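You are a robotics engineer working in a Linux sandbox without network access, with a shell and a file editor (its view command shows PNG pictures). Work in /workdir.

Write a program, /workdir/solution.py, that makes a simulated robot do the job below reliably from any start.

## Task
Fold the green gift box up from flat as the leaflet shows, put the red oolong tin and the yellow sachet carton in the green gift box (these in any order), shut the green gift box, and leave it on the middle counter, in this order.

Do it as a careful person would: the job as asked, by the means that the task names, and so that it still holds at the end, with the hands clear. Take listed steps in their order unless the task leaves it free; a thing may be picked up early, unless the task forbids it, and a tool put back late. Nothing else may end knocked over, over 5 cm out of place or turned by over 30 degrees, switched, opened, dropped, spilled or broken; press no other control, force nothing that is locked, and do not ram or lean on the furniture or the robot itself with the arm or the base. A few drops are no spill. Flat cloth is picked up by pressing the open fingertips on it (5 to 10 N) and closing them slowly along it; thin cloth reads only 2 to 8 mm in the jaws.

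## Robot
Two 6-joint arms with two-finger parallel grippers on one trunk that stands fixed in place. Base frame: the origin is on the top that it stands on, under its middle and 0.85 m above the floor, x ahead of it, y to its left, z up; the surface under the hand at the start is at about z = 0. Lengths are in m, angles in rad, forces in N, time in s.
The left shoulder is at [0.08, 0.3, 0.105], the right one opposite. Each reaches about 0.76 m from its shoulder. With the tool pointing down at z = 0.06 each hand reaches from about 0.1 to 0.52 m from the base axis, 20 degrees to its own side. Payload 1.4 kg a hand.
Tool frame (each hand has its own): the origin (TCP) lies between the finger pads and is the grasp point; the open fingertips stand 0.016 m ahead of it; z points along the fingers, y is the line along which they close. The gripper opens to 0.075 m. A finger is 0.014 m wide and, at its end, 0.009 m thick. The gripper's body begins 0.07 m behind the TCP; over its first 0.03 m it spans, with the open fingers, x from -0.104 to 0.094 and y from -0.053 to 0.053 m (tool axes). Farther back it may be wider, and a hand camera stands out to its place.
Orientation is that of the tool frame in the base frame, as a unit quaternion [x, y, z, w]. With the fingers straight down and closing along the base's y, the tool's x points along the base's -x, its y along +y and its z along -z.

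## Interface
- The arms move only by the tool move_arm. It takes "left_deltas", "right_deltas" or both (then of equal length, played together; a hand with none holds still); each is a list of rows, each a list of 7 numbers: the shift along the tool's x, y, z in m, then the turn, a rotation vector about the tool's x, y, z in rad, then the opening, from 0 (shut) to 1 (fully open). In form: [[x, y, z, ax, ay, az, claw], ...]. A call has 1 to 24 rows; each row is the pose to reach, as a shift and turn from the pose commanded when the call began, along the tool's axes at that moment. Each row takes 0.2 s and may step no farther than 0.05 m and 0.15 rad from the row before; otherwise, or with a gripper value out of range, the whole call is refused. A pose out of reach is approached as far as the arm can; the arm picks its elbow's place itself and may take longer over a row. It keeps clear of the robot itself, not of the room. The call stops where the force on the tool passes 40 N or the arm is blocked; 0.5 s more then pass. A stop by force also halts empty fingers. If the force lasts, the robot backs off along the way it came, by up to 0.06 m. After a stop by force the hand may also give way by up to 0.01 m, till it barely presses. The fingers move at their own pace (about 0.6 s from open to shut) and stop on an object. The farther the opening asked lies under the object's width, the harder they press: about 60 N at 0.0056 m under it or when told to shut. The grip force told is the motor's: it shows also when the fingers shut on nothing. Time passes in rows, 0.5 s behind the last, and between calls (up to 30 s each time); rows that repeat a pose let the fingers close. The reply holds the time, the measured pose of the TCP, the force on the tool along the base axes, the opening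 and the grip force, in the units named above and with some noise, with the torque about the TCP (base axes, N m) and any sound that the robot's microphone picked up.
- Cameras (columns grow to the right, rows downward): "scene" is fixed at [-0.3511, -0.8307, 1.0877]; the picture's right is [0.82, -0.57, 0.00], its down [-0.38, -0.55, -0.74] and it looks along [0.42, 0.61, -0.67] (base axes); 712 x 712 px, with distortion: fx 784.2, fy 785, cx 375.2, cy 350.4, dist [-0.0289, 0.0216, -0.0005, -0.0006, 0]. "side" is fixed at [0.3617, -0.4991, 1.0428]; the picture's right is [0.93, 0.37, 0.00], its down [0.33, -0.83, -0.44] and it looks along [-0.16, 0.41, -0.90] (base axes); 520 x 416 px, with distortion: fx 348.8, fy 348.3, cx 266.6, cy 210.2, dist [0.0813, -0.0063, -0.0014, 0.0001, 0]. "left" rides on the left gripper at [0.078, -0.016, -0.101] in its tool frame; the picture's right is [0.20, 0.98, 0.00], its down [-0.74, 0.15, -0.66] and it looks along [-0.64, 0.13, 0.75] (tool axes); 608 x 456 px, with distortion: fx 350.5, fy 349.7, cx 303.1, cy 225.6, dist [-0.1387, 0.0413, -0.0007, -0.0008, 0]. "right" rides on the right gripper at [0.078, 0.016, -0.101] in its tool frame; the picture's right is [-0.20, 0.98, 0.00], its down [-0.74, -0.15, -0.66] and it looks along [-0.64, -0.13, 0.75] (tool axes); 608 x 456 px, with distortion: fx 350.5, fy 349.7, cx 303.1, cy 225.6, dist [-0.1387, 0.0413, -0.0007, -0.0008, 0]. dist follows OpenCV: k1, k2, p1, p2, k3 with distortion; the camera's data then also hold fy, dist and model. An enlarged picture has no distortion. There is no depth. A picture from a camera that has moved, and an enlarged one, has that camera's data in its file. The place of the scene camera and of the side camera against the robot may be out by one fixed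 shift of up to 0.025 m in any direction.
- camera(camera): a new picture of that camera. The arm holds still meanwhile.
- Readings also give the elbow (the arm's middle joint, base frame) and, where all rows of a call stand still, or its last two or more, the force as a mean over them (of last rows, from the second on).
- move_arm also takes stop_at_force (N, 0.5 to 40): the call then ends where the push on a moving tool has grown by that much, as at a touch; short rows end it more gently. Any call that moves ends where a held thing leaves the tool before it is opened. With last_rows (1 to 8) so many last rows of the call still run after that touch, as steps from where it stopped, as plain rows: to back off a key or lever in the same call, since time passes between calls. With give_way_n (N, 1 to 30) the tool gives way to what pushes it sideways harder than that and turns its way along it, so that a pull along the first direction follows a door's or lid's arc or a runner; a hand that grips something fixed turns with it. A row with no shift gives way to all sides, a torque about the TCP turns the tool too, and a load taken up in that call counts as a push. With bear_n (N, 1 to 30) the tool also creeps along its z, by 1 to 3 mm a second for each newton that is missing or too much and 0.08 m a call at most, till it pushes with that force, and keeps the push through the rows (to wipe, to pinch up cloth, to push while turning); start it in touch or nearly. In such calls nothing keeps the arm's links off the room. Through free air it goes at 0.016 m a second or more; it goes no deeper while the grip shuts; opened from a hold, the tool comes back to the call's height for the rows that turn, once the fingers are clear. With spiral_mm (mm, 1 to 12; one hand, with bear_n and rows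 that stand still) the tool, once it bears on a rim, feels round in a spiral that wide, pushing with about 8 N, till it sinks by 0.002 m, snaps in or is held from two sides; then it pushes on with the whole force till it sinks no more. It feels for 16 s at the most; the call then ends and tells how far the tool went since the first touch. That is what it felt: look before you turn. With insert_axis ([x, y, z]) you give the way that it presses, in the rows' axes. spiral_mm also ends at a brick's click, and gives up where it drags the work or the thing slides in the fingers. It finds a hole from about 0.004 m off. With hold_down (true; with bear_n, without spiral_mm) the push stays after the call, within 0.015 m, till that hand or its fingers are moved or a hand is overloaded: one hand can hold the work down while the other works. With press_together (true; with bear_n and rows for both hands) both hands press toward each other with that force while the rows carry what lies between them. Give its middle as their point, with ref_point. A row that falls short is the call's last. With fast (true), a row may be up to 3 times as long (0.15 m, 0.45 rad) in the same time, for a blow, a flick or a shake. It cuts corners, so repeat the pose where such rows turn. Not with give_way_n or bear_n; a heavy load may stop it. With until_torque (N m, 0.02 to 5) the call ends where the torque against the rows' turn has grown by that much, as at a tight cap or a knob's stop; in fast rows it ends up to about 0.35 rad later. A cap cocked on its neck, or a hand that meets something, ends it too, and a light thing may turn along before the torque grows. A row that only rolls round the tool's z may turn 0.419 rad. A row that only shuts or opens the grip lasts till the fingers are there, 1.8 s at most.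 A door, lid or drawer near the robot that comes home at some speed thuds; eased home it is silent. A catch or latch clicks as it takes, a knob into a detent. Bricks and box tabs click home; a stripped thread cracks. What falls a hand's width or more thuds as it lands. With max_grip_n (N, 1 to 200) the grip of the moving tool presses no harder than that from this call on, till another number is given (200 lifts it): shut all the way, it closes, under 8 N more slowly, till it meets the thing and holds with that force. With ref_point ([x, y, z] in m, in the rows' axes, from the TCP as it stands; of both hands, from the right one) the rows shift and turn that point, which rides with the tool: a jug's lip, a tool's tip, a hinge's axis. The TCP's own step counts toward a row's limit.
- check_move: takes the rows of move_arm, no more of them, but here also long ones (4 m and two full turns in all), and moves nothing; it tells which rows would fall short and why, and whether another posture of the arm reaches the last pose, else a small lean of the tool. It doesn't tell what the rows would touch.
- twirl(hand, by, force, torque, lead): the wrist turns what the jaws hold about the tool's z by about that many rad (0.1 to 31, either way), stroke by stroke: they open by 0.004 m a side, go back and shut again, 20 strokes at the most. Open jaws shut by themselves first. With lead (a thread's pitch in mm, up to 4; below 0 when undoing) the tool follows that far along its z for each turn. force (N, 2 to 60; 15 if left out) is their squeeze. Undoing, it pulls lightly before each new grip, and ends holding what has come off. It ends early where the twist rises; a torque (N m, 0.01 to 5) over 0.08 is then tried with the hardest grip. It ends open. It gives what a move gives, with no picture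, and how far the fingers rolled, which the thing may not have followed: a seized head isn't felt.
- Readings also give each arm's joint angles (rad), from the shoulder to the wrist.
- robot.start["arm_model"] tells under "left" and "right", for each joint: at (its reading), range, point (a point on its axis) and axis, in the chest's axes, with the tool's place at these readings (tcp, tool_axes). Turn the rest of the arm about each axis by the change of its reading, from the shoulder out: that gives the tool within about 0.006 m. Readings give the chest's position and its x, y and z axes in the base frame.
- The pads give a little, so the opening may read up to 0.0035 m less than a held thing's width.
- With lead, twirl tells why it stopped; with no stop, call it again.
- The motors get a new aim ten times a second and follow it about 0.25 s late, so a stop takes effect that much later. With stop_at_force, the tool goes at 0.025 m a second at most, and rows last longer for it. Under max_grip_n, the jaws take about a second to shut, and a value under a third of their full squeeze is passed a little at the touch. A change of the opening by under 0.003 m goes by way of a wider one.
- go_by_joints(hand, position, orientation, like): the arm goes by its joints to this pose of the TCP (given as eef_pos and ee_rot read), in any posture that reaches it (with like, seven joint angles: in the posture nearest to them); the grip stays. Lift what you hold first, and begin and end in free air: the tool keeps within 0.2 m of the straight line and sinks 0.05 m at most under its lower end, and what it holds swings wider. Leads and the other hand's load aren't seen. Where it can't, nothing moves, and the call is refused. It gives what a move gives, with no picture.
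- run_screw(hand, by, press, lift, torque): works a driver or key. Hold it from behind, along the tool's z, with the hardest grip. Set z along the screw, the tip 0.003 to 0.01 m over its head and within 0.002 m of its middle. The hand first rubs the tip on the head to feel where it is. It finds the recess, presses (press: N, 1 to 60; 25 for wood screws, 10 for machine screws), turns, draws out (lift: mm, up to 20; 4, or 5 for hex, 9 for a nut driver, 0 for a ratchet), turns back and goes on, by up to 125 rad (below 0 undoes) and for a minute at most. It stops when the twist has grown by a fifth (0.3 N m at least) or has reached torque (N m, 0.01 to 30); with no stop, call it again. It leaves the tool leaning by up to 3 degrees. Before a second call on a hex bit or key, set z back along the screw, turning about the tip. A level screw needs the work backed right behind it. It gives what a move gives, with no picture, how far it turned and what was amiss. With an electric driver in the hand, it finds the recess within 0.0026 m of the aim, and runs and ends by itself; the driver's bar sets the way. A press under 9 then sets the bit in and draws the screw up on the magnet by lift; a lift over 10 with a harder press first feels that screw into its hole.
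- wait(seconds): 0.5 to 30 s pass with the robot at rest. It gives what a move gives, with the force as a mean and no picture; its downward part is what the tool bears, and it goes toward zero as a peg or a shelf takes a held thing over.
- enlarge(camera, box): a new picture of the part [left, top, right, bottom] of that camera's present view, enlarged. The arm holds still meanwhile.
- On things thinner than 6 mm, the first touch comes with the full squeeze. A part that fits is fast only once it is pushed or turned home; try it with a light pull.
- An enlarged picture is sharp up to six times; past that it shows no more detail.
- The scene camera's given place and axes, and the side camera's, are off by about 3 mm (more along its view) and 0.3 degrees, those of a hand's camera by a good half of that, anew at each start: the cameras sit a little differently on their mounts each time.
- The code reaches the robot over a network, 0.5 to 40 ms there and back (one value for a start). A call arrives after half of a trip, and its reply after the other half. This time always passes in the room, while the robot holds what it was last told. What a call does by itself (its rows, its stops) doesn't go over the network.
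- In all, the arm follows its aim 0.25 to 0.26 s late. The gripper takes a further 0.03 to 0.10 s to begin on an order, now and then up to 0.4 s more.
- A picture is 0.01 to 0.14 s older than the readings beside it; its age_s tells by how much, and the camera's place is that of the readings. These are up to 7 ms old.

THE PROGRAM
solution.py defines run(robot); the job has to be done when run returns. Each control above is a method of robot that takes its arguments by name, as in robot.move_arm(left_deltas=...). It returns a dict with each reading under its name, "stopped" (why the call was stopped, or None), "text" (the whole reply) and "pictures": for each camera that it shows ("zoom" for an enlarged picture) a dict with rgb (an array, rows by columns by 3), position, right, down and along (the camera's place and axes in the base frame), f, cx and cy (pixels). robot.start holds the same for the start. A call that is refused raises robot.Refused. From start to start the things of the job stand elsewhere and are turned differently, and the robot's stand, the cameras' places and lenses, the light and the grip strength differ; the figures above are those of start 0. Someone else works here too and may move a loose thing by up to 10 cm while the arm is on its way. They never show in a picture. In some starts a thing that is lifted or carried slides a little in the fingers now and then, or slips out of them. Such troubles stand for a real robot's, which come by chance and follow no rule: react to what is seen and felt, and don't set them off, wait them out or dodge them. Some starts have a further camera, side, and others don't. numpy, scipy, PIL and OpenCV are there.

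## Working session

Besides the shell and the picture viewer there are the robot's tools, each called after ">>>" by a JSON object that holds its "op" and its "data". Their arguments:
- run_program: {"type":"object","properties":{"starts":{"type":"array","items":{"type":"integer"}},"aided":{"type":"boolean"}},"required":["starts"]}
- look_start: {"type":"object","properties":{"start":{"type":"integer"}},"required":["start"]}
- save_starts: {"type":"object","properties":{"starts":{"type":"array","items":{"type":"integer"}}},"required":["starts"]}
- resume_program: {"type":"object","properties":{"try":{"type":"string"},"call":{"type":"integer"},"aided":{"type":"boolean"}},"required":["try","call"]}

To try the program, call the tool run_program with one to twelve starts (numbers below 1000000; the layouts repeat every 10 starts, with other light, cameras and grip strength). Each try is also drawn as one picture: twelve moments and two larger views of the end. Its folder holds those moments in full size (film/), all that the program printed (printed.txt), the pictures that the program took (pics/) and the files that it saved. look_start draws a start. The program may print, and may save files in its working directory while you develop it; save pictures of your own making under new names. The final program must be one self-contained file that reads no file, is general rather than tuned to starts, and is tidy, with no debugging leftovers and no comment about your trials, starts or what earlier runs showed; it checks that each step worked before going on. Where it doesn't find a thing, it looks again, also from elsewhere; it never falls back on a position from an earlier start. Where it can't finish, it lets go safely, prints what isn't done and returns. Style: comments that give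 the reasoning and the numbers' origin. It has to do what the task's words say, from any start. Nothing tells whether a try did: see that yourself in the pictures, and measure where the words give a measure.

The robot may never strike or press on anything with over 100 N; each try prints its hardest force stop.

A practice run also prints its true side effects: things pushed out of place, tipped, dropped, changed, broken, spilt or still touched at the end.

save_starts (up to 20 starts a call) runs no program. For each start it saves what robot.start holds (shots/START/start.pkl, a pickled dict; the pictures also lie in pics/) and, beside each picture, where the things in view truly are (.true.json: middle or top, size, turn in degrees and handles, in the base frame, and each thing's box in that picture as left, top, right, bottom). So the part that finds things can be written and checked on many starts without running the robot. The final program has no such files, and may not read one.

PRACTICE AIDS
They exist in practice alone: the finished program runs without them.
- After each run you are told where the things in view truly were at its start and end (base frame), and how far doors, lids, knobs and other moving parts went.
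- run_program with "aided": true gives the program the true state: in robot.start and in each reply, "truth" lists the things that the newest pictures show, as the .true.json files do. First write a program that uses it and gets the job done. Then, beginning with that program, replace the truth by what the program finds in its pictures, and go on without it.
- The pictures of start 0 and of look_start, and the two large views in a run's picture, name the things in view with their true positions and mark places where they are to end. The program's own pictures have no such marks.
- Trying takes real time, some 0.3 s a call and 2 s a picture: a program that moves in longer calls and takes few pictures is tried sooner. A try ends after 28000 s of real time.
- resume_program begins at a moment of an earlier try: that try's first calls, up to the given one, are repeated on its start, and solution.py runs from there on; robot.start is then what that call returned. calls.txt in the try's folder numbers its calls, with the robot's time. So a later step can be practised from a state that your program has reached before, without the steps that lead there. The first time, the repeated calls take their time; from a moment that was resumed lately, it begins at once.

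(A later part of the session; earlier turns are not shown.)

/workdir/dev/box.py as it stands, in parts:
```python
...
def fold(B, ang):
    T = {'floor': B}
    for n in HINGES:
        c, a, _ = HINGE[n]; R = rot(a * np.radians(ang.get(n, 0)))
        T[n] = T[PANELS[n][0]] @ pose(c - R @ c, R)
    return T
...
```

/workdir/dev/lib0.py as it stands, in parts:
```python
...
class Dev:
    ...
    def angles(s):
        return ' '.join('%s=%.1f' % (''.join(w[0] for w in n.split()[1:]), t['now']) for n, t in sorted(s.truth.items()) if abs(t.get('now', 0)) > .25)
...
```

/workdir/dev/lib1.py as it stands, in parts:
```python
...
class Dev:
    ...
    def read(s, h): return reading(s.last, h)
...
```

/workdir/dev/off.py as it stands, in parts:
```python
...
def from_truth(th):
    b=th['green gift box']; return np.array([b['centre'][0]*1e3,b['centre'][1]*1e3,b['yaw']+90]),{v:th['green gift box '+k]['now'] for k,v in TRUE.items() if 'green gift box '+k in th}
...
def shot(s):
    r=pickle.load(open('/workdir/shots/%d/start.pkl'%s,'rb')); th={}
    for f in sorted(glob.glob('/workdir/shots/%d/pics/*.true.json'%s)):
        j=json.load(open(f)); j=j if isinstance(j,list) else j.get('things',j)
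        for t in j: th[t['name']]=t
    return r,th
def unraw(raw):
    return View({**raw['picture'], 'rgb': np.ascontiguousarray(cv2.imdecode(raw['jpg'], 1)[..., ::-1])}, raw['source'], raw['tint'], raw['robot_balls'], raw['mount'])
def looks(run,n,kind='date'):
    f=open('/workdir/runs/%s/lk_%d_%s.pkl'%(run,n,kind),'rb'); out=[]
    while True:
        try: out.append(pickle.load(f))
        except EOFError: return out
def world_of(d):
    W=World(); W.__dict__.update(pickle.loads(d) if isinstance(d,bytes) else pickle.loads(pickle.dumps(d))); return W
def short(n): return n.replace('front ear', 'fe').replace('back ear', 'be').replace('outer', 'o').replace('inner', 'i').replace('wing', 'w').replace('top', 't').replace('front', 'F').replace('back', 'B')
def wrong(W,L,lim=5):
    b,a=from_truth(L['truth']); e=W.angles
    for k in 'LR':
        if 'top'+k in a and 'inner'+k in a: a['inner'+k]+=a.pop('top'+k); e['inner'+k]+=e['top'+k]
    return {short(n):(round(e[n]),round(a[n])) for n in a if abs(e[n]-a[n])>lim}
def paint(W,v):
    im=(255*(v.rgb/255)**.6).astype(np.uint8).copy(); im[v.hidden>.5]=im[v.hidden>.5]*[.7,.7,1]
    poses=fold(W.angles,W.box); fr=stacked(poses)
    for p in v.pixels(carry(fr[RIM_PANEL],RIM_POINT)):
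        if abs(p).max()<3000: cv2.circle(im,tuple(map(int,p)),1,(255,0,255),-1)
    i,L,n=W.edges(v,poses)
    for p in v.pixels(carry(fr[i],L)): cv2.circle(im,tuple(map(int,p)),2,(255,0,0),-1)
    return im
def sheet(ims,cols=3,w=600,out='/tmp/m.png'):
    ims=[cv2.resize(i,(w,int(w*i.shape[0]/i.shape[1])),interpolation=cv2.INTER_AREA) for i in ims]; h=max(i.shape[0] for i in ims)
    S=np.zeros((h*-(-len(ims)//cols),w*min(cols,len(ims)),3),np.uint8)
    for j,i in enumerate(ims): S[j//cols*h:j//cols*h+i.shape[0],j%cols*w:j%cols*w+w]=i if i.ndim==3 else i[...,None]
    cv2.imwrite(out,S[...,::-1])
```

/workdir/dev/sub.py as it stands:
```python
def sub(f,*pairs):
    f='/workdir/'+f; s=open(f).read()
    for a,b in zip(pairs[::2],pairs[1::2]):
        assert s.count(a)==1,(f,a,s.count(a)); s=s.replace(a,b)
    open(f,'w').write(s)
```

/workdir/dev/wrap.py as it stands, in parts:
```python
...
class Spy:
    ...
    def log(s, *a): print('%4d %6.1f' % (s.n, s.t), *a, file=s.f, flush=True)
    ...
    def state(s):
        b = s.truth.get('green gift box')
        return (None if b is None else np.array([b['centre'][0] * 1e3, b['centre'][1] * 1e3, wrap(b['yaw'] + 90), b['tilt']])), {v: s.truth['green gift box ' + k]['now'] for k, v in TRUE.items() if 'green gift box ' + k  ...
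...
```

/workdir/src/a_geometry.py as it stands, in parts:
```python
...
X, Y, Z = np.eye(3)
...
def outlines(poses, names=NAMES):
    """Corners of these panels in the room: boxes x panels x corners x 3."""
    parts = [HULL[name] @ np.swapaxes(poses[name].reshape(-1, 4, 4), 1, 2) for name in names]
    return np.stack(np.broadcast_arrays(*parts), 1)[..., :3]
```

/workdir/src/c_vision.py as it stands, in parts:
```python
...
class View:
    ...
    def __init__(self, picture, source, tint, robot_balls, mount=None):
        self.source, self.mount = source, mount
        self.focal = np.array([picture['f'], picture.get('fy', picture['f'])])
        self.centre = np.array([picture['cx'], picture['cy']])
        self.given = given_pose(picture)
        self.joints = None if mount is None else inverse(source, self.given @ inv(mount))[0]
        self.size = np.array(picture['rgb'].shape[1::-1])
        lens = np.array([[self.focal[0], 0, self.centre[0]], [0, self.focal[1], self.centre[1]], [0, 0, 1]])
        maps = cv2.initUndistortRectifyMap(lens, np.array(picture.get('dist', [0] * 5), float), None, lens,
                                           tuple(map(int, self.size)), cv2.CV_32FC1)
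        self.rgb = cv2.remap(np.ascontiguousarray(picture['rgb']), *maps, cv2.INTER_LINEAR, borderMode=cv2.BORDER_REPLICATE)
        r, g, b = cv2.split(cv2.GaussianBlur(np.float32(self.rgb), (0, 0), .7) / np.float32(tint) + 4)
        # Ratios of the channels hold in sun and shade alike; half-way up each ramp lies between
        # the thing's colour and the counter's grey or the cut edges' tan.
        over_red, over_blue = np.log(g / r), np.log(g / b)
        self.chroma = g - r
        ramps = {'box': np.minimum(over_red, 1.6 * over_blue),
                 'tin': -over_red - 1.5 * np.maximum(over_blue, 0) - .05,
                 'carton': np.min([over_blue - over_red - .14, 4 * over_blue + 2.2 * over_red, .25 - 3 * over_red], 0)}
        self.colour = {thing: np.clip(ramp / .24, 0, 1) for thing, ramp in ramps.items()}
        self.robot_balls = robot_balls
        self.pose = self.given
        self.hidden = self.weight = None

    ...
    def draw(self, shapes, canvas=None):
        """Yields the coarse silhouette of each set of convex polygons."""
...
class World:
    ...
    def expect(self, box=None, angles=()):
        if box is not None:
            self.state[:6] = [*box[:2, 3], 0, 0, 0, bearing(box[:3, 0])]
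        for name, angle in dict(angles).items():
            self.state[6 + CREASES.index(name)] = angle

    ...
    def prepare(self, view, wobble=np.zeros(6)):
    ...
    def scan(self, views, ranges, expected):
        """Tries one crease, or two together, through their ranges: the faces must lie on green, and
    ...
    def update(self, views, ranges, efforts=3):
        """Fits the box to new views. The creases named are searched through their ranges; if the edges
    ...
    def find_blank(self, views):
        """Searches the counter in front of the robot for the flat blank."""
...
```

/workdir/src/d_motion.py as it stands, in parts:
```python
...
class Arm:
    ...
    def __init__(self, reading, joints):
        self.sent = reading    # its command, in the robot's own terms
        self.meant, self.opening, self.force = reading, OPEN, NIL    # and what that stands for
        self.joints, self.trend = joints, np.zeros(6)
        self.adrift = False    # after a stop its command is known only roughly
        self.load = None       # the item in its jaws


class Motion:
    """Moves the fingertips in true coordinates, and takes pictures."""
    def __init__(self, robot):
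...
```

```bash
cd /workdir; cat dev/off.py dev/q.py dev/see.py dev/errs.py dev/mk.sh dev/sub.py; ls runs | tail -8; python3 dev/errs.py 084_start9 | head -30 | cut -c1-200
```

```text
# offline helpers for the new program
import sys,glob,pickle,json,time,os
for _f in sorted(glob.glob('/workdir/src/*.py')): exec(compile(open(_f).read(),_f,'exec'))
np.set_printoptions(precision=1,suppress=True,linewidth=200)
TRUE={'front wall':'front','back wall':'back','lid':'lid','tuck flap':'tuck'}
for _s,_k in (('left','L'),('right','R')): TRUE.update({_s+' '+a:b+_k for a,b in (('front ear','front ear'),('back ear','back ear'),('lid wing','wing'),('outer wall','outer'),('wall top','top'),('inner wall','inner'))})
def from_truth(th):
    b=th['green gift box']; return np.array([b['centre'][0]*1e3,b['centre'][1]*1e3,b['yaw']+90]),{v:th['green gift box '+k]['now'] for k,v in TRUE.items() if 'green gift box '+k in th}
def rd(r,h): return pose(np.array(r[h+'_eef_pos'])*1e3,Rotation.from_quat(r[h+'_ee_rot']).as_matrix())
def shot(s):
    r=pickle.load(open('/workdir/shots/%d/start.pkl'%s,'rb')); th={}
    for f in sorted(glob.glob('/workdir/shots/%d/pics/*.true.json'%s)):
        j=json.load(open(f)); j=j if isinstance(j,list) else j.get('things',j)
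        for t in j: th[t['name']]=t
    return r,th
def unraw(raw):
    return View({**raw['picture'], 'rgb': np.ascontiguousarray(cv2.imdecode(raw['jpg'], 1)[..., ::-1])}, raw['source'], raw['tint'], raw['robot_balls'], raw['mount'])
def looks(run,n,kind='date'):
    f=open('/workdir/runs/%s/lk_%d_%s.pkl'%(run,n,kind),'rb'); out=[]
    while True:
        try: out.append(pickle.load(f))
        except EOFError: return out
def world_of(d):
    W=World(); W.__dict__.update(pickle.loads(d) if isinstance(d,bytes) else pickle.loads(pickle.dumps(d))); return W
def short(n): return n.replace('front ear', 'fe').replace('back ear', 'be').replace('outer', 'o').replace('inner', 'i').replace('wing', 'w').replace('top', 't').replace('front', 'F').replace('back', 'B')
def wrong(W,L,lim=5):
    b,a=from_truth(L['truth']); e=W.angles
    for k in 'LR':
        if 'top'+k in a and 'inner'+k in a: a['inner'+k]+=a.pop('top'+k); e['inner'+k]+=e['top'+k]
    return {short(n):(round(e[n]),round(a[n])) for n in a if abs(e[n]-a[n])>lim}
def paint(W,v):
    im=(255*(v.rgb/255)**.6).astype(np.uint8).copy(); im[v.hidden>.5]=im[v.hidden>.5]*[.7,.7,1]
    poses=fold(W.angles,W.box); fr=stacked(poses)
    for p in v.pixels(carry(fr[RIM_PANEL],RIM_POINT)):
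        if abs(p).max()<3000: cv2.circle(im,tuple(map(int,p)),1,(255,0,255),-1)
    i,L,n=W.edges(v,poses)
    for p in v.pixels(carry(fr[i],L)): cv2.circle(im,tuple(map(int,p)),2,(255,0,0),-1)
    return im
def sheet(ims,cols=3,w=600,out='/tmp/m.png'):
    ims=[cv2.resize(i,(w,int(w*i.shape[0]/i.shape[1])),interpolation=cv2.INTER_AREA) for i in ims]; h=max(i.shape[0] for i in ims)
    S=np.zeros((h*-(-len(ims)//cols),w*min(cols,len(ims)),3),np.uint8)
    for j,i in enumerate(ims): S[j//cols*h:j//cols*h+i.shape[0],j%cols*w:j%cols*w+w]=i if i.ndim==3 else i[...,None]
    cv2.imwrite(out,S[...,::-1])
import sys; sys.argv=['x']
exec(open('/workdir/dev/dryrun.py').read().split("if __name__")[0])
def setup(n):
    r,th=shot(n); f=Fake(r); j=Dry(f); f.job=j; j.rec=[]; j.worst={}; j.pics=0; W=j.world
    b,_=from_truth(th); W.expect(flat(*b))
    L=([v for k,v in th.items() if 'leaflet' in k]+[dict(centre=[.5,.14])])[0]; W.leaflet=(L['centre'][0]*1e3-96.5,L['centre'][1]*1e3-210,L['centre'][1]*1e3+210)
    for k,nm in (('tin','red oolong tin'),('carton','yellow sachet carton')): W.items[k]=pose(np.array(th[nm]['centre'])*1e3,turn(Z,th[nm]['yaw']))
    return j
def rob(j,hand,T,op):
    q,m=j.posture(hand,T); own=balls(hand,q,op); near, foot = own[:, :IN_HAND + 3], FOOT[hand]
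    parts=np.array([from_rod(near, foot - 100 * Z, foot - 31 * Z) - 62,from_rod(near, own[:, IN_HAND + 13, None], own[:, IN_HAND + 8, None]) - 45,norm(near - 26 * Z, axis=-1) - 50, from_rod(near, *POST) - 19,norm(near - [-17, foot[1], -2], axis=-1) - 138])[:,0]- RADII[:IN_HAND + 3] - SHY
    i,b=np.unravel_index(parts.argmin(),parts.shape); return '%s/%d=%.0f'%(['col','upper','postfoot','post','housing'][i],b-IN_FINGERS,parts.min())
def put(j,h,T,op=0):
    q,m=j.posture(h,T); r=q-offsets(h,j.world.calibration(h),q); R=forward(h,r); j.robot.T[h]=R; j.robot.r[h+'_gripper_width']=op/1e3; j.reply=j.robot.rep(); a=j.arms[h]; a.sent=R; a.meant=T; a.opening=op
def score(j,h,T,op=0,skip=()):
    q,m=j.posture(h,T); g=j.gaps(h,q,op)
    v={k:(x[:,IN_FINGERS:].min() if k in NAMES or k=='counter' else x.min()) for k,x in g.items() if k not in skip}
    k=min(v,key=v.get); return v[k],k,np.degrees(m)
def fromck(path,n):
    j=setup(n); c=pickle.load(open(path,'rb')); j.world.__dict__.update(c['world']); return j
def name(i): return 'finger' if i<IN_FINGERS else 'palm%d'%(i-IN_FINGERS) if i<IN_HAND else ['knuckle','j5','wrist','f1','f2','f3','f4','f5','elbow'][min(i-IN_HAND,8)]
def pair(j,TL,TR,op=0):
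    out=[]
    for read in (0,1):
        P=[]
        for h,T in (('left',TL),('right',TR)):
            q=j.posture(h,T)[0]; c=j.world.calibration(h)
            P.append(balls(h,q-offsets(h,c,q),op)[0] if read else apply(footing(h,c),balls(h,q,op)[0]))
        D=norm(P[0][:,None]-P[1][None],axis=2)-RADII[:,None]-RADII; a,b=np.unravel_index(D.argmin(),D.shape); out.append('%s-%s %.0f'%(name(a),name(b),D.min()))
    return out
def replay(run,n,cls=None):
    s=int(run.split('start')[1]); j=setup(s%10); c=pickle.load(open('/workdir/runs/%s/ck_%d.pkl'%(run,n),'rb')); j.world.__dict__.update(c['world']); j.__dict__.update(c['job'])
    for h in HANDS:
        j.arms[h].__dict__.update(c['arms'][h]); q=j.posture(h,j.arms[h].meant)[0]; j.robot.T[h]=j.arms[h].sent=forward(h,q-offsets(h,j.world.calibration(h),q)); j.robot.r[h+'_gripper_width']=j.arms[h].opening/1e3
    j.reply=j.robot.rep()
    r0=Motion.route
    def route(s,hand,q0,q1,opening,**k):
        c0=time.process_time(); p=r0(s,hand,q0,q1,opening,**k); cpu=time.process_time()-c0
        fine=np.array([np.interp(np.linspace(0,len(p)-1,97),range(len(p)),c) for c in p.T]).T; g=s.gaps(hand,fine,opening); m=np.array([v.min(1) for v in g.values()]); r=m.min(0)
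        i=r.argmin(); print(' route',hand,np.degrees(q0).round().astype(int).tolist(),np.degrees(q1).round().astype(int).tolist(),'len %.0f'%norm(np.diff(p,axis=0)*[300,350,300,240,170,80],axis=1).sum(),'cpu%.1f'%cpu,'min %.0f %s at %d'%(r[i],list(g)[m[:,i].argmin()],i),r[::6].round().astype(int).tolist())
        return p
    j.route=lambda *a,**k: route(j,*a,**k)
    return j
# see.py run call [run call ...] : rerun a look with the present code and paint it
exec(open('/workdir/dev/off.py').read())
ims=[]
for run,n in zip(sys.argv[1::2],sys.argv[2::2]):
    L=looks(run,int(n))[0]; W=world_of(L['before']); vs=[unraw(r) for r in L['views']]; W.update(vs,*L['a'],**L['k'])
    print(run,n,L['a'],'fit %.2f'%W.agreement,wrong(W,L),'was',wrong(world_of(L['after']),L)); ims+=[paint(W,v) for v in vs[-3:]]
sheet(ims,3,520)
# compact list of looks: only the wrong parts
import sys,re,glob
for d in sorted(glob.glob('/workdir/runs/'+sys.argv[1]+'*')):
    a,b=(int(sys.argv[2]),int(sys.argv[3])) if len(sys.argv)>3 else (0,9999); out=[]; base=None
    for l in open(d+'/log.txt'):
        p=l.split()
        if len(p)<3 or not p[0].isdigit() or not a<=int(p[0])<=b: continue
        if p[2]=='======': out.append('\n%s %s:'%(p[0],' '.join(p[3:-2])))
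        elif p[2] in('TROUBLE','GIVEUP'): out.append('<<%s %s>>'%(p[0],' '.join(p[3:])[:110].rsplit(' ',1)[0]))
        elif p[2]=='MEET': out.append(' '.join(p[2:6]))
        elif p[2].startswith('UPDATE'):
            m=re.search(r'err \[(.*?)\]',l); e=[float(x) for x in m.group(1).split()] if m else [0,0,0]; base=base or e
            bad=re.findall(r'(\w+) (-?\d+)\((-?\d+)!\)',l); d3=[x-y for x,y in zip(e,base)]
            out.append('%s~%s'%(p[0],p[4][1:])+('' if max(map(abs,d3))<3.5 else '[%.0f,%.0f,%.0f]'%tuple(d3))+''.join(re.findall(r'TILT\d+',l))+''.join(',%s%s/%s'%x for x in bad))
        elif 'heard' in l or 'click' in l: out.append('click@'+p[0])
    print(d[14:],' '.join(out))
#!/bin/bash
# mk.sh [dev|final]  -> solution.py
cd /workdir; mkdir -p bak/src; cp src/*.py bak/src/
python3 - "$@" <<'P'
import glob,sys
s='\n\n'.join(open(f).read().rstrip()+'\n' for f in sorted(glob.glob('src/*.py')))
if sys.argv[1:2]!=['final']:
    s+='\n\n'+open('dev/wrap.py').read()+'\n'+'\n'.join(sys.argv[2:])+'\n'
open('solution.py','w').write(s)
P
python3 dev/undef.py solution.py
def sub(f,*pairs):
    f='/workdir/'+f; s=open(f).read()
    for a,b in zip(pairs[::2],pairs[1::2]):
        assert s.count(a)==1,(f,a,s.count(a)); s=s.replace(a,b)
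    open(f,'w').write(s)
081_start9
082_start9
083_start0
083_start9
084_start0
084_start1
084_start3
084_start9
084_start9 32~.81 
35 set_aside tin: 
54 set_aside carton: 
73 pull_back: 78~.80 86~.80 
88 lift_tuck: 94~.72 101~.71[-0,4,-0] 112~.72 
113 lift_tuck: 117~.73[1,4,0] 126~.73[0,4,0] 
127 raise_lid: 135~.77 143~.77 157~.80 
158 lift_front: 164~.72 171~.71 182~.55,F-8/24,feL10/1 
183 lift_front: 187~.60,F-4/24,feL11/1 198~.55[-1,4,-0],F18/38,feL13/1,feR-12/1 200~.59[-1,4,-0],F20/38,feL13/1,feR-11/1 
201 lift_front: 205~.56,F18/38,feL12/1,feR-15/1 216~.84[1,5,-0] 
217 fold_back: 223~.87 230~.83[2,5,0]TILT1 234~.80[2,6,0]TILT1,tuck63/51 247~.80[0,4,-0],F59/76 
248 lift_front: 253~.70[1,4,-0],F61/76 <<253 the box is not where it was>> 267~.94 
270 break_top 1: 276~.88 282~.92[1,4,-0]TILT1 288~.94 295~.94 305~.94 310~.91 314~.91[-0,4,-0] 
315 fold_ear 1 back: 320~.88[0,4,-0] 326~.87[-0,4,-0],tuck62/49 331~.89[-1,4,-0],tuck63/49 339~.86[0,4,-1],tuck68/49 
340 fold_ear 1 front: 344~.91[0,4,-0],tuck68/49 352~.86[0,4,-0],tuck68/49,beL89/77 
353 raise_side 1: 359~.88[1,4,-0],tuck68/49,beL89/77 372~.90[2,6,-0]TILT3,tuck66/49 
373 set_back_upright 1: 377~.85[3,7,-1]TILT3,tuck66/49 385~.77[2,5,-0]TILT2,tuck74/49 
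386 roll_side 1: 391~.87[2,5,0]TILT2,tuck78/49 403~.85,tuck84/49,tL95/77,iL91/102 407~.86,tuck86/49,tL96/78,iL92/102 411~.88,tuck89/49,tL102/78,iL85/101 
412 break_top -1: 418~.68,tuck90/47,tL88/78,iL91/101 424~.69[1,4,-1],tuck92/47,wL9/0,tL88/78,iL91/101 433~.85,tuck92/47,wL9/0,tL88/78,iL91/101 440~.90,tuck92/47,wL9/0,tL88/78,iL91/101 450~.92,tuck92/4
459 fold_ear -1 back: 465~.67,tuck79/47,tL88/78,iL91/101 471~.57,tuck78/47,wL10/0,tL88/78,iL91/101 475~.69,tuck78/47,wL12/0,tL88/78,iL91/101 483~.64,tuck74/47,wL15/0,tL88/79,iL91/101 
484 fold_ear -1 front: 488~.79,tuck60/47,wL14/0,tL88/79,iL91/101 496~.81,tL88/79,iL91/101,beR86/67 
497 raise_side -1: 501~.86,tL88/79,iL91/101,beR86/67 514~.86,tL88/79,iL91/101,beR83/67,tR37/26,iR-9/1 
515 roll_side -1: 520~.86,tL88/79,iL91/101,beR83/67,tR36/26,iR-10/1 click@529 535~.91[1,4,-1],tL88/79,iL91/101,beR79/89 539~.87[1,4,-1],tL88/79,iL91/101,beR79/89,tR95/87 543~.88[1,4,-1],tL88/79,iL91/1
544 pack carton: 547~.93[1,4,-1],tL88/79,iL91/101 562~.92[1,4,-1],tL88/79,iL91/101 569~.94[1,4,-1],tL88/79,iL91/101 
574 pack tin: 576~.93[1,4,-1],tL88/79,iL91/101 592~.91[1,4,-1],tL88/79,iL91/101 599~.95[0,4,-1],tL88/79,iL91/101 
604 fold_wing 1: 610~.90,tL88/79,iL91/101 616~.92,tL88/79,iL91/100 620~.90,tL88/79,iL91/100 click@623 632~.90 
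633 fold_wing -1: 640~.91[0,4,-1] 646~.91[0,4,-1] 650~.89[0,4,-1] 662~.88 
663 shut_lid: 666~.89 671~.91 675~.89 686~.90,wL90/98 
687 None:
```

```bash
cd /workdir; cat dev/dryrun.py | cut -c1-260
```

```text
import sys
exec(open('/workdir/dev/off.py').read())
class Fake:
    class Refused(Exception): pass
    def __init__(s,start):
        s.start=start; s.r={k:v for k,v in start.items() if k!='pictures'}; s.T={h:rd(start,h) for h in HANDS}; s.t=0; s.n=0; s.job=None
    def rep(s):
        s.n+=1
        for h in HANDS:
            s.r[h+'_eef_pos']=s.T[h][:3,3]/1e3; s.r[h+'_ee_rot']=Rotation.from_matrix(s.T[h][:3,:3]).as_quat()
        s.r['stopped']=None; s.r['text']=''; return dict(s.r)
    def move_arm(s,**k):
        for h in HANDS:
            rows=k.get(h+'_deltas')
            if rows:
                rows=np.array(rows); assert len(rows)<=24
                prev=np.eye(4)
                for r in rows:
                    T=pose(r[:3]*1e3,spin(np.degrees(r[3:6]))); d,a=gap(prev,T); assert d<=50 and a<=8.59,(d,a); prev=T
                s.T[h]=s.T[h]@prev; n=len(rows)
                w=rows[-1,6]*75
                if w<1: w=s.job.shutw(h)
                s.r[h+'_gripper_width']=w/1e3
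        s.t+=.2*n+.5
        return s.rep()
    def wait(s,seconds): s.t+=seconds; return s.rep()
    def go_by_joints(s,**k): return s.rep()
class Dry(Job):
    def shutw(s,h):
        import inspect as I
        fs=[f for f in I.stack(0)]; names=[f.function for f in fs]
        if 'pick' in names and 'travel' not in names: return ITEMS[[f for f in fs if f.function=='pick'][0].frame.f_locals['name']][1]
        if s.arms[h].load: return ITEMS[s.arms[h].load][1]
        if (s.holder and s.holder[0]==h and isinstance(s.holder[1],str)) or 'raise_side' in names: return 2
        return 0
    def view(s,*a,**k): s.pics+=1; return None
    def look(s,hands=(),ranges=(),earlier=()):
        s.pics+=len(hands)+2; s.world.covariance[:22,:22]=np.eye(22); s.world.agreement=1; s.world.expect(angles=s.world.locked); return []
    def locate(s,name,hand=None): return s.world.items[name]
    def find_inside(s,name,hand):
        spots = apply(s.box(), grid((-20, 0, 20), (-40, -20, 0, 20, 40), [20])); s.face(hand, spots.mean(0), spots, lambda rays: rays.any(1).sum()); return np.eye(4)
    def feel(s,poses): s.move_together({h:[T] for h,T in poses.items()}); return {h:0 for h in poses}
    def command(s,hand,T,force):
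        import inspect as I
        q,m=s.posture(hand,T); rdq=q-offsets(hand,s.world.calibration(hand),q)
        trav=any(f.function=='travel' for f in I.stack(0))
        s.rec.append((hand,q,m,trav,rdq))
        Job.command(s,hand,T,force)
        return forward(hand,rdq)
    def send(s,rows,options):
        for h in rows:
            rec=[r for r in s.rec if r[0]==h]
            g=s.gaps(h,[r[1] for r in rec],rows[h][-1][1] if not s.arms[h].load else 55); tr=rec[0][3]
            for k,v in g.items():
                if len(rows)==2 and k in('other arm','other hand'): continue
                if tr: key=('T',h[0],k if k in('other arm','other hand','robot','leaflet','tin','carton','counter') else 'box'); val=v.min()
                elif k in NAMES or k=='counter': key=('W',h[0],k); val=v[:,IN_FINGERS:IN_HAND+8].min()
                else: key=('W',h[0],k); val=v.min()
                s.worst[key]=min(s.worst.get(key,99),val)
            for r in rec:
                mm=np.degrees(np.minimum(r[4]-LOW,HIGH-r[4])); j=int(np.argmin(mm)); key=('J',h[0],'j%d'%(j+1)); s.worst[key]=min(s.worst.get(key,99),mm[j])
                if r[2]<0: s.worst[('J',h[0],'margin')]=min(s.worst.get(('J',h[0],'margin'),0),np.degrees(r[2]))
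        s.rec=[]
        Job.send(s,rows,options)
def dry(n,verbose=True,lim=8):
    r,th=shot(n); f=Fake(r); j=Dry(f); f.job=j; j.rec=[]; j.worst={}; j.pics=0; W=j.world
    b,_=from_truth(th); W.expect(flat(*b))
    L=([v for k,v in th.items() if 'leaflet' in k]+[dict(centre=[.5,.14])])[0]; W.leaflet=(L['centre'][0]*1e3-96.5,L['centre'][1]*1e3-210,L['centre'][1]*1e3+210)
    for k,nm in (('tin','red oolong tin'),('carton','yellow sachet carton')): W.items[k]=pose(np.array(th[nm]['centre'])*1e3,turn(Z,th[nm]['yaw']))
    def bear():
        for hand in HANDS:
            T=j.tool(hand); j.move(hand, pose([min(0, 250 - T[0, 3]), 0, 0]) @ T, step=35)
        for hand in HANDS:
            used=[]
            for u, v in [(200, 0), (150, 100), (0, -150), (150, -100), (0, 150), (-60, 0)]:
                points = apply(W.box, RIM_POINT[::3])
                used.append(j.face(hand, apply(W.box, [u, v, 0]), points, lambda rays: min(rays.any(1).sum(), 60), used, room=50))
            if verbose: print('   ',hand,np.degrees(used).round().astype(int).tolist())
            j.park(hand)
    step=(bear,); cnt=0
    while step and cnt<45:
        cnt+=1; t0,n0,c0,p0=f.t,f.n,time.process_time(),j.pics; j.worst={}; err=''
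        try: step[0](*step[1:])
        except Trouble as e:
            import traceback; tb=traceback.extract_tb(e.__traceback__); err=' TROUBLE '+str(e)+' '+'>'.join('%s:%d'%(x.name,x.lineno) for x in tb[1:])
        bad=' '.join('%s%s:%s=%.0f'%(k[0],k[1],k[2].replace(' ','_'),v) for k,v in sorted(j.worst.items()) if v<(lim if k[0]!='J' else 4))
        if verbose or err or bad: print(n,step[0].__name__,*step[1:],'| %ds %dc %dp cpu%.1f'%(f.t-t0,f.n-n0,j.pics-p0,time.process_time()-c0),W.state[[0,1,5]].round().astype(int).tolist(),bad,err)
        if err: break
        step=j.next_step()
    print(n,'total',int(f.t),'s',f.n,'calls',j.pics,'pics')
    return j
if __name__=='__main__':
    for n in sys.argv[1:]: dry(int(n),len(sys.argv)<3)
```

```bash
cd /workdir; cat > /tmp/v1.py <<'E'
exec(open('/workdir/dev/off.py').read())
L=looks('084_start9',182)[0]; W=world_of(L['before']); vs=[unraw(r) for r in L['views']]
print(L['a'],L['k'],[v.source for v in vs], W.angles['front'])
b,a=from_truth(L['truth'])
for v in vs: W.prepare(v)
for v in vs:
    W2=world_of(L['before']); W2.scan([v],{'front':(-3,37)},W.angles); print(v.source,W2.angles['front'])
W.expect(angles={'front':24})
ims=[paint(W,v) for v in vs]+[np.uint8(cv2.resize((v.weight+1)*127,tuple(v.size))) for v in vs]
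sheet(ims,3,520)
E
python3 /tmp/v1.py
```

```text
({'front': (-3, 36.44)},) {'efforts': 2} ['scene', 'side', 'left'] 20.44
scene 28.44
side 20.44
left 0.4400000000000013
```

View /tmp/m.png

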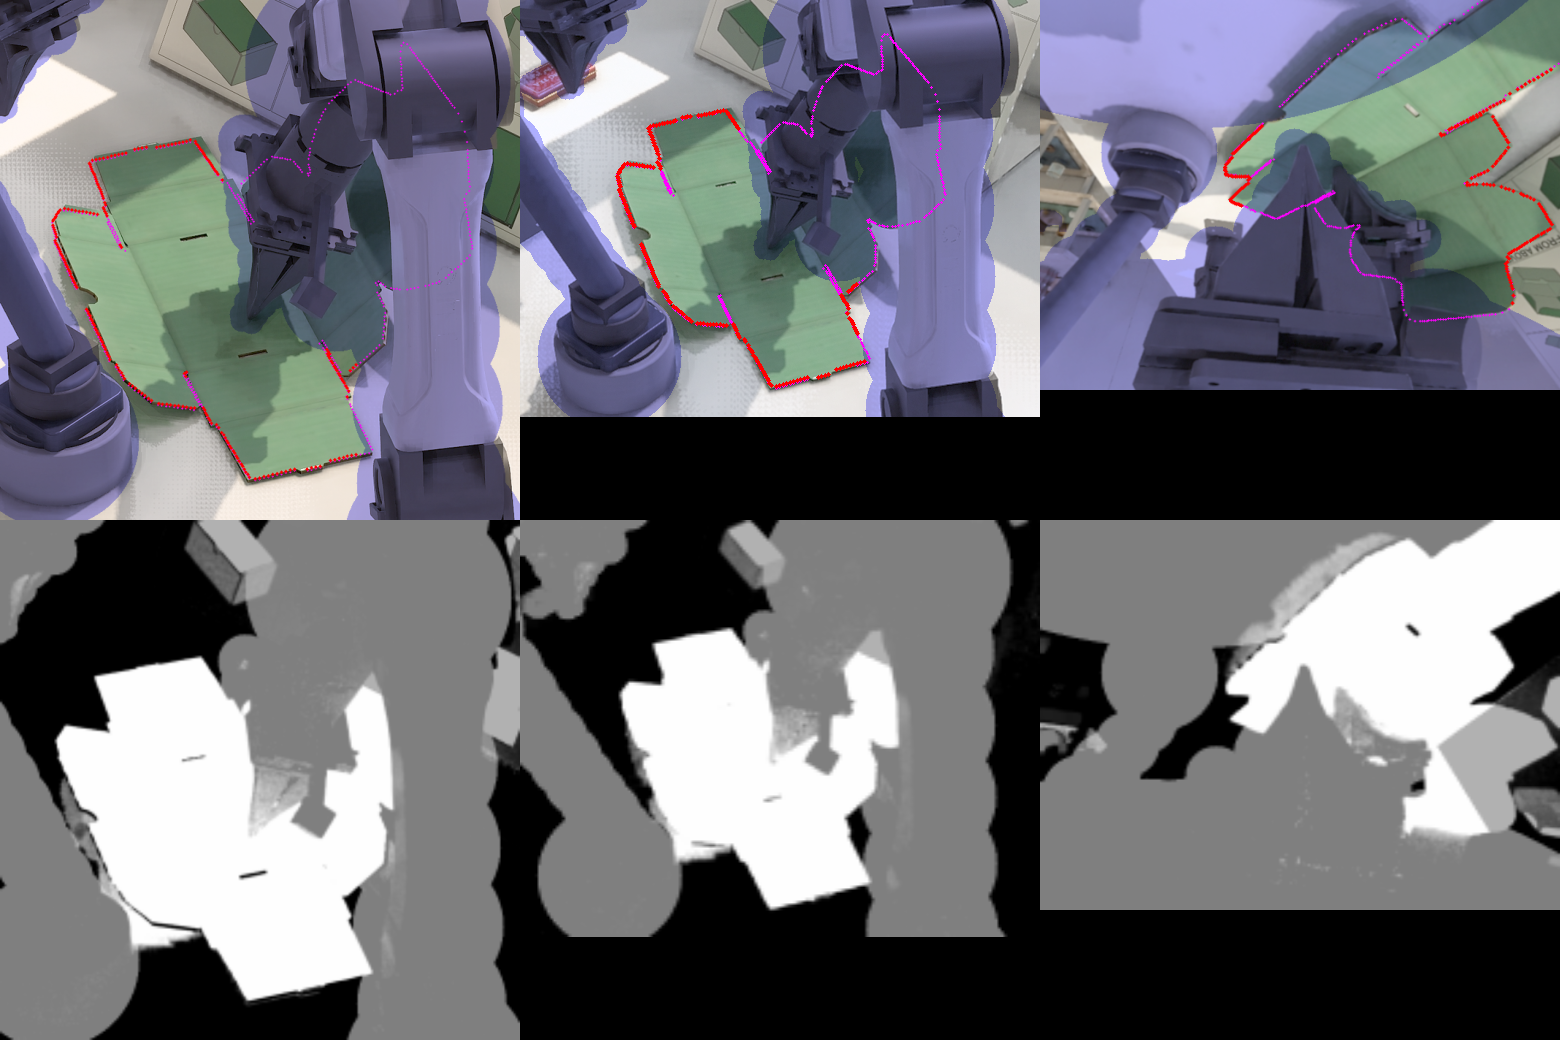

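```bash
cd /workdir; cat > /tmp/v2.py <<'E'
exec(open('/workdir/dev/off.py').read())
L=looks('084_start9',182)[0]; W=world_of(L['before']); vs=[unraw(r) for r in L['views']]
ims=[]
for v,box in zip(vs,((30,330,330,630),(60,190,260,390),(130,0,430,300))):
    r,g,b=cv2.split(cv2.GaussianBlur(np.float32(v.rgb),(0,0),.7)/np.float32(v.raw['tint'] if hasattr(v,'raw') else [x for x in L['views'] if x['source']==v.source][0]['tint'])+4)
    c=lambda a:a[box[1]:box[3],box[0]:box[2]]
    ims+=[c((255*(v.rgb/255)**.6).astype(np.uint8))]+[cv2.applyColorMap(np.uint8(np.clip(c(x)/.8,0,1)*255),cv2.COLORMAP_JET)[...,::-1] for x in (np.log(g/r),np.log(g/b))]
sheet(ims,3,400)
E
python3 /tmp/v2.py
```

```text
(no output)
```

View /tmp/m.png

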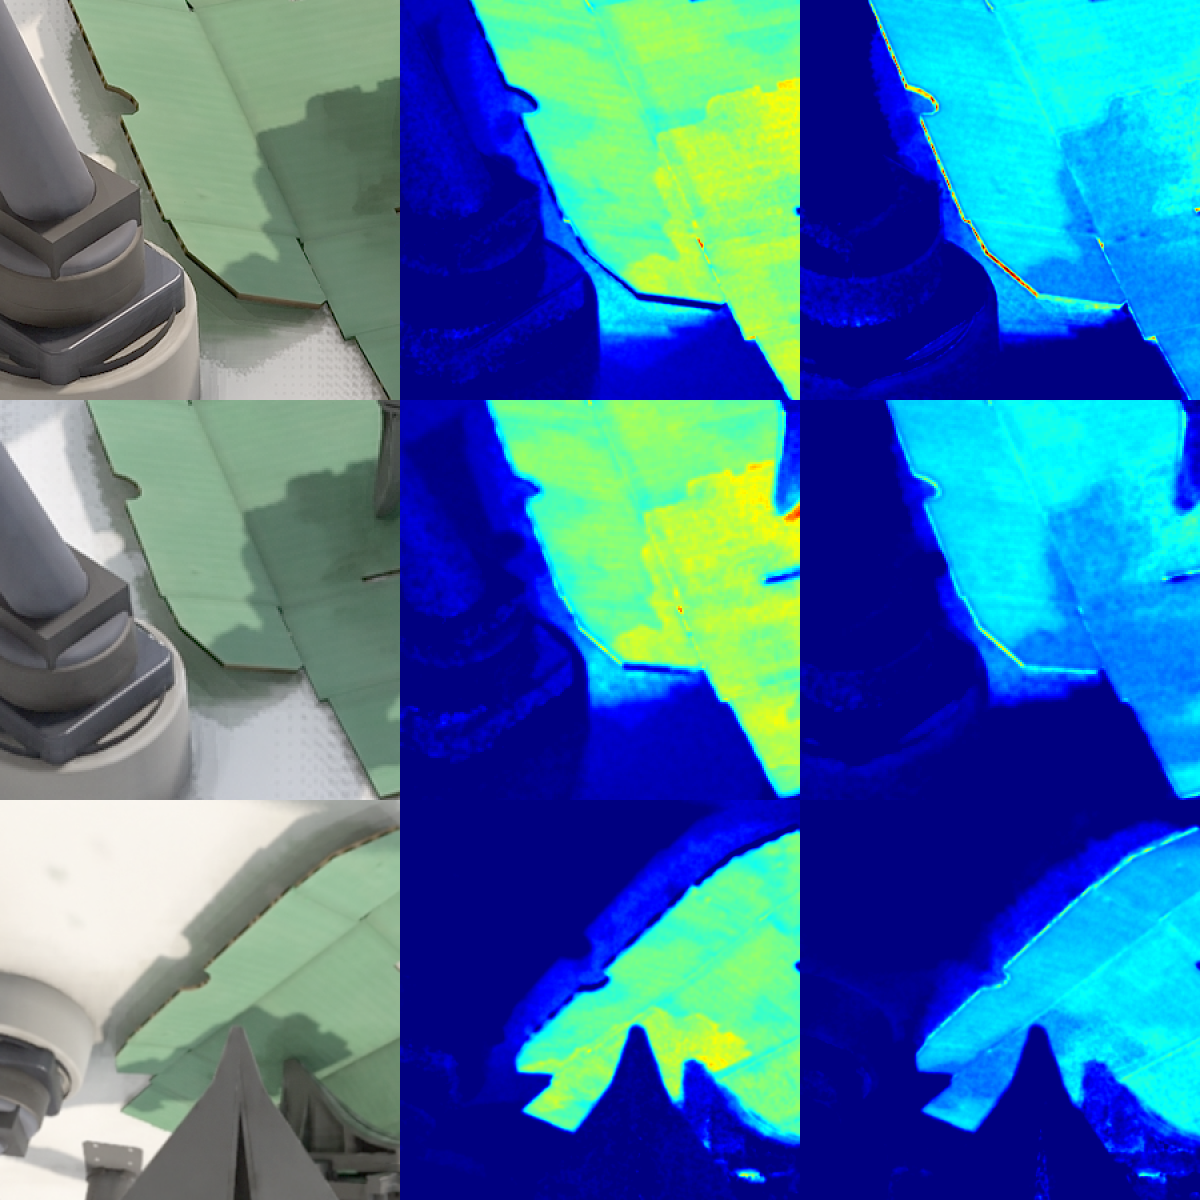

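```bash
cd /workdir; cat > /tmp/v3.py <<'E'
exec(open('/workdir/dev/off.py').read())
def lv(v,W,tint):
    r,g,b=cv2.split(cv2.GaussianBlur(np.float32(v.rgb),(0,0),.7)/np.float32(tint)+4)
    W.prepare(v); sil=cv2.erode(cv2.resize(next(v.draw(outlines(fold(W.angles,W.box)))),tuple(map(int,v.size))),np.ones((13,13)))
    m=(sil>.9)&(v.hidden<.5)&(v.colour['box']>.3)
    if m.sum()<500: return None
    return np.r_[np.percentile(np.log(g/r)[m],[3,15,50,90]),np.percentile(np.log(g/b)[m],[3,50])]
np.set_printoptions(precision=2)
for s in range(10):
    r,th=shot(s); m=Motion.__new__(Motion)
    class R: start=r
    m.__init__(R); W=m.world; W.find_blank([m.wide[k] for k in m.fixed])
    print(s,*['%s %s'%(k[:2],lv(m.wide[k],W,m.tints[k][0])) for k in m.fixed])
for run in ('084_start0','084_start1','084_start3','084_start9'):
    D={}
    for f in sorted(glob.glob('/workdir/runs/%s/lk_*_date.pkl'%run))[::3]:
        L=looks(run,int(f.split('_')[-2]))[0]; W=world_of(L['after'])
        for raw in L['views']:
            x=lv(unraw(raw),W,raw['tint'])
            if x is not None: D.setdefault(raw['source'],[]).append(x)
    for k,v in D.items(): print(run[-1],k,len(v),np.percentile(v,10,0),np.median(v,0))
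E
python3 /tmp/v3.py
```

```text
0 sc [0.33 0.37 0.4  0.42 0.23 0.28] si [0.33 0.38 0.4  0.42 0.23 0.29]
1 sc [0.33 0.37 0.4  0.42 0.21 0.27] si [0.29 0.36 0.39 0.41 0.24 0.29]
2 sc [0.34 0.4  0.43 0.46 0.19 0.27] si [0.31 0.39 0.42 0.44 0.18 0.25]
3 sc [0.34 0.38 0.4  0.43 0.22 0.28] si [0.26 0.37 0.4  0.43 0.19 0.27]
4 sc [0.34 0.37 0.4  0.42 0.21 0.28] si [0.32 0.37 0.39 0.41 0.22 0.28]
5 sc [0.33 0.37 0.4  0.42 0.23 0.28] si [0.31 0.37 0.4  0.42 0.21 0.25]
6 sc [0.39 0.42 0.45 0.47 0.18 0.21] si [0.35 0.39 0.41 0.43 0.22 0.25]
7 sc [0.35 0.38 0.4  0.43 0.24 0.27] si [0.36 0.38 0.4  0.42 0.25 0.28]
8 sc [0.31 0.37 0.4  0.42 0.21 0.29] si [0.32 0.38 0.4  0.43 0.22 0.28]
9 sc [0.31 0.37 0.39 0.42 0.21 0.28] si [0.29 0.37 0.4  0.42 0.2  0.28]
0 scene 30 [0.31 0.37 0.4  0.46 0.21 0.28] [0.35 0.39 0.44 0.5  0.28 0.32]
0 side 31 [0.18 0.34 0.41 0.48 0.21 0.29] [0.33 0.38 0.48 0.54 0.25 0.33]
0 left 17 [0.27 0.36 0.39 0.45 0.21 0.26] [0.34 0.38 0.42 0.49 0.25 0.3 ]
0 right 14 [0.25 0.35 0.39 0.44 0.22 0.27] [0.32 0.4  0.47 0.53 0.26 0.31]
1 scene 13 [0.34 0.37 0.4  0.44 0.17 0.24] [0.35 0.38 0.41 0.46 0.18 0.27]
1 side 13 [0.34 0.37 0.4  0.43 0.18 0.26] [0.35 0.38 0.41 0.46 0.2  0.28]
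1 left 9 [0.3  0.34 0.37 0.41 0.16 0.24] [0.33 0.35 0.39 0.42 0.18 0.25]
1 right 6 [0.27 0.34 0.38 0.41 0.17 0.26] [0.33 0.35 0.38 0.45 0.23 0.29]
3 scene 11 [0.12 0.35 0.42 0.47 0.06 0.26] [0.35 0.38 0.43 0.49 0.2  0.27]
3 side 11 [0.34 0.37 0.4  0.45 0.21 0.28] [0.34 0.38 0.41 0.48 0.22 0.28]
3 left 8 [0.1  0.17 0.38 0.41 0.06 0.23] [0.24 0.29 0.4  0.45 0.14 0.26]
3 right 5 [0.33 0.36 0.39 0.42 0.21 0.25] [0.33 0.38 0.43 0.48 0.21 0.28]
9 scene 28 [0.29 0.37 0.4  0.44 0.21 0.28] [0.34 0.39 0.47 0.61 0.28 0.34]
9 side 28 [0.24 0.37 0.4  0.45 0.2  0.28] [0.34 0.39 0.5  0.63 0.27 0.32]
9 left 20 [0.29 0.34 0.37 0.44 0.2  0.28] [0.33 0.39 0.44 0.52 0.26 0.31]
9 right 12 [0.31 0.35 0.38 0.43 0.21 0.27] [0.37 0.44 0.51 0.61 0.26 0.32]
```

```bash
cd /workdir; cat > dev/bench.py <<'E'
# bench.py RUN... : replays all looks of runs in sequence with the present code; prints wrong creases
exec(open('/workdir/dev/off.py').read())
cv2.setNumThreads(1)
def one(run):
    ns=sorted(int(f.split('_')[-2]) for f in glob.glob('/workdir/runs/%s/lk_*_date.pkl'%run)); W=None; out=[]; nb=0; no=0; ag=[]; c0=time.process_time(); prev=None; tot=0
    for n in ns:
        for L in looks(run,n):
            B=world_of(L['before'])
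            if W is None: W=world_of(L['before'])
            else:
                ch=abs(B.state-prev)>1e-6; W.state[ch]=B.state[ch]
                for k,v in B.__dict__.items():
                    if k in('items','leaflet','locked'): W.__dict__[k]=v
            prev=L['after']['state'].copy()
            W.update([unraw(r) for r in L['views']],*L['a'],**L['k']); ag.append(W.agreement)
            def bad(X):
                w=wrong(X,L,7); return {k:v for k,v in w.items() if not any(short(c)==k for c in X.locked)}
            w=bad(W); nb+=len(w); no+=len(bad(world_of(L['after']))); tot+=1
            if w or W.agreement<.6: out.append('%d~%02.0f%s'%(n,100*W.agreement,''.join(',%s%d/%d'%(k,*v) for k,v in w.items())))
    return '%s looks %d wrong %d (was %d) fit p10 %.2f med %.2f cpu %.0f\n  '%(run,tot,nb,no,np.percentile(ag,10),np.median(ag),time.process_time()-c0)+' '.join(out)[:int(os.environ.get('W',600))]
if __name__=='__main__':
    import multiprocessing as mp
    runs=[os.path.basename(d) for a in sys.argv[1:] for d in sorted(glob.glob('/workdir/runs/'+a+'*'))]
    with mp.Pool(2) as p:
        for s in p.imap(one,runs): print(s,flush=True)
E
python3 - <<'E'
import sys; sys.path.insert(0,'/workdir/dev')
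from sub import sub
sub('src/c_vision.py',"""        # Ratios of the channels hold in sun and shade alike; half-way up each ramp lies between
        # the thing's colour and the counter's grey or the cut edges' tan.
""","""        # Ratios of the channels hold in sun and shade alike; half-way up each ramp lies between
        # the thing's colour and the counter's grey or the cut edges' tan. The card's green over red
        # is about 0.4; it throws up to 0.25 on the counter under a raised panel.
""","'box': np.minimum(over_red, 1.6 * over_blue),","'box': np.minimum(over_red, 2.2 * over_blue) - .12,")
E
OMP_NUM_THREADS=1 python3 dev/bench.py 084
```

```text
084_start0 looks 92 wrong 13 (was 19) fit p10 0.83 med 0.87 cpu 49
  366~87,tuck41/50,iL187/179 370~90,tuck41/50 374~91,tuck41/50,iL186/179 476~92,beR80/70 481~89,beR81/70 496~86,beR79/89,iR187/179 500~85,beR78/89 504~86,beR77/89 592~80,tuck33/41 641~73,tuck51/41
084_start1 looks 39 wrong 109 (was 94) fit p10 0.27 med 0.80 cpu 63
  253~32,B26/37,lid13/1,feR1/-7,iR8/0 255~59,B28/37,feL11/-7,oL20/0,iL-26/0 268~43,B63/40,lid-37/1,beL17/0,feR-15/-7,beR68/0,oR12/0,iR-8/0 270~69,oL7/0,iL-13/0,beR51/0 278~45,tuck59/51,oL12/0,iL-18/0,beR54/0,iR11/0 280~59,B26/38,beL55/0,oL9/0,iL-21/0,beR-22/0,oR-9/0,iR27/0 297~33,F98/83,B8/35,iL33/0,oR35/0,iR-32/-2 299~35,F98/83,B9/35,iL31/0,feR1/-7,oR35/0,iR-34/-2 307~47,F97/82,B8/35,iL30/0,oR31/0,iR-39/-2 309~53,F97/82,B8/35,iL20/0,iR30/-2 318~12,F97/82,B9/33,wL-14/0,oL-7/0,iL17/0,wR-9/0,iR29/-4 320~16,F97/82,B12/34,beL11/0,wL-10/0,oL-16/0,iL21/0,oR33/0,iR-46/-3 332~20,F93/82,B15/38,lid-25/1,t
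084_start3 looks 31 wrong 57 (was 54) fit p10 0.32 med 0.83 cpu 59
  225~32,B26/37,lid14/1,wL-8/0 227~44,B30/37,feL42/-5,oL23/0,iL-29/0,wR-14/0,oR8/0 242~23,lid-38/1,wL-15/0,iL51/0,beR-10/0,wR-21/-1,iR14/1 244~23,F90/82,B-3/37,lid31/1,tuck16/51,beL20/0,wL12/0,iL50/0,beR11/0,iR16/1 261~28,B-15/37,lid43/1,tuck28/51,beL30/0,wL25/0,oL40/0,iL-30/0,beR12/0,oR21/0,iR-16/1 263~47,F98/82,B12/37,iL30/0,iR23/1 275~49,F98/82,B12/37,iL26/0,iR23/1 277~50,F98/82,B12/37,iL27/0,iR22/1 295~49,F98/82,B12/37,feL4/-5,iL28/0,oR26/0,iR-31/1 297~48,F98/82,B13/37,feL6/-5,iL26/0,iR20/1
084_start9 looks 83 wrong 95 (was 68) fit p10 0.70 med 0.88 cpu 43
  234~88,tuck63/51 282~88,tuck61/49 288~94,tuck61/49 295~94,tuck61/49 305~93,tuck61/49 310~94,tuck61/49 314~94,tuck61/49 320~89,tuck62/49 326~90,tuck64/49 331~89,tuck63/49 339~89,tuck71/49 344~90,tuck73/49 352~85,tuck73/49,beL89/77 359~90,tuck73/49 372~89,tuck71/49 377~88,tuck70/49 385~77,tuck75/49 391~88,tuck79/49 403~87,tuck84/49,iL187/179 407~89,tuck88/49,iL188/179 411~89,tuck91/49,iL187/179 418~69,tuck91/47 424~70,tuck93/47,wL9/0 433~90,lid-8/0,tuck93/47,wL9/0 440~92,lid-9/0,tuck93/47,wL9/0 450~93,tuck93/47,wL9/0 454~85,tuck93/47,wL9/0 458~84,lid-8/0,tuck94/47,wL9/0 465~65,tuck96/47,wL8/0 47
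```

```bash
cd /workdir; python3 dev/see.py 084_start9 234 084_start9 339
```

```text
084_start9 234 ({},) fit 0.88 {'tuck': (63, 51)} was {'tuck': (63, 51)}
084_start9 339 ({'back earL': (np.float64(-20.879759184166698), 120)},) fit 0.89 {'tuck': (71, 49)} was {'tuck': (68, 49)}
```

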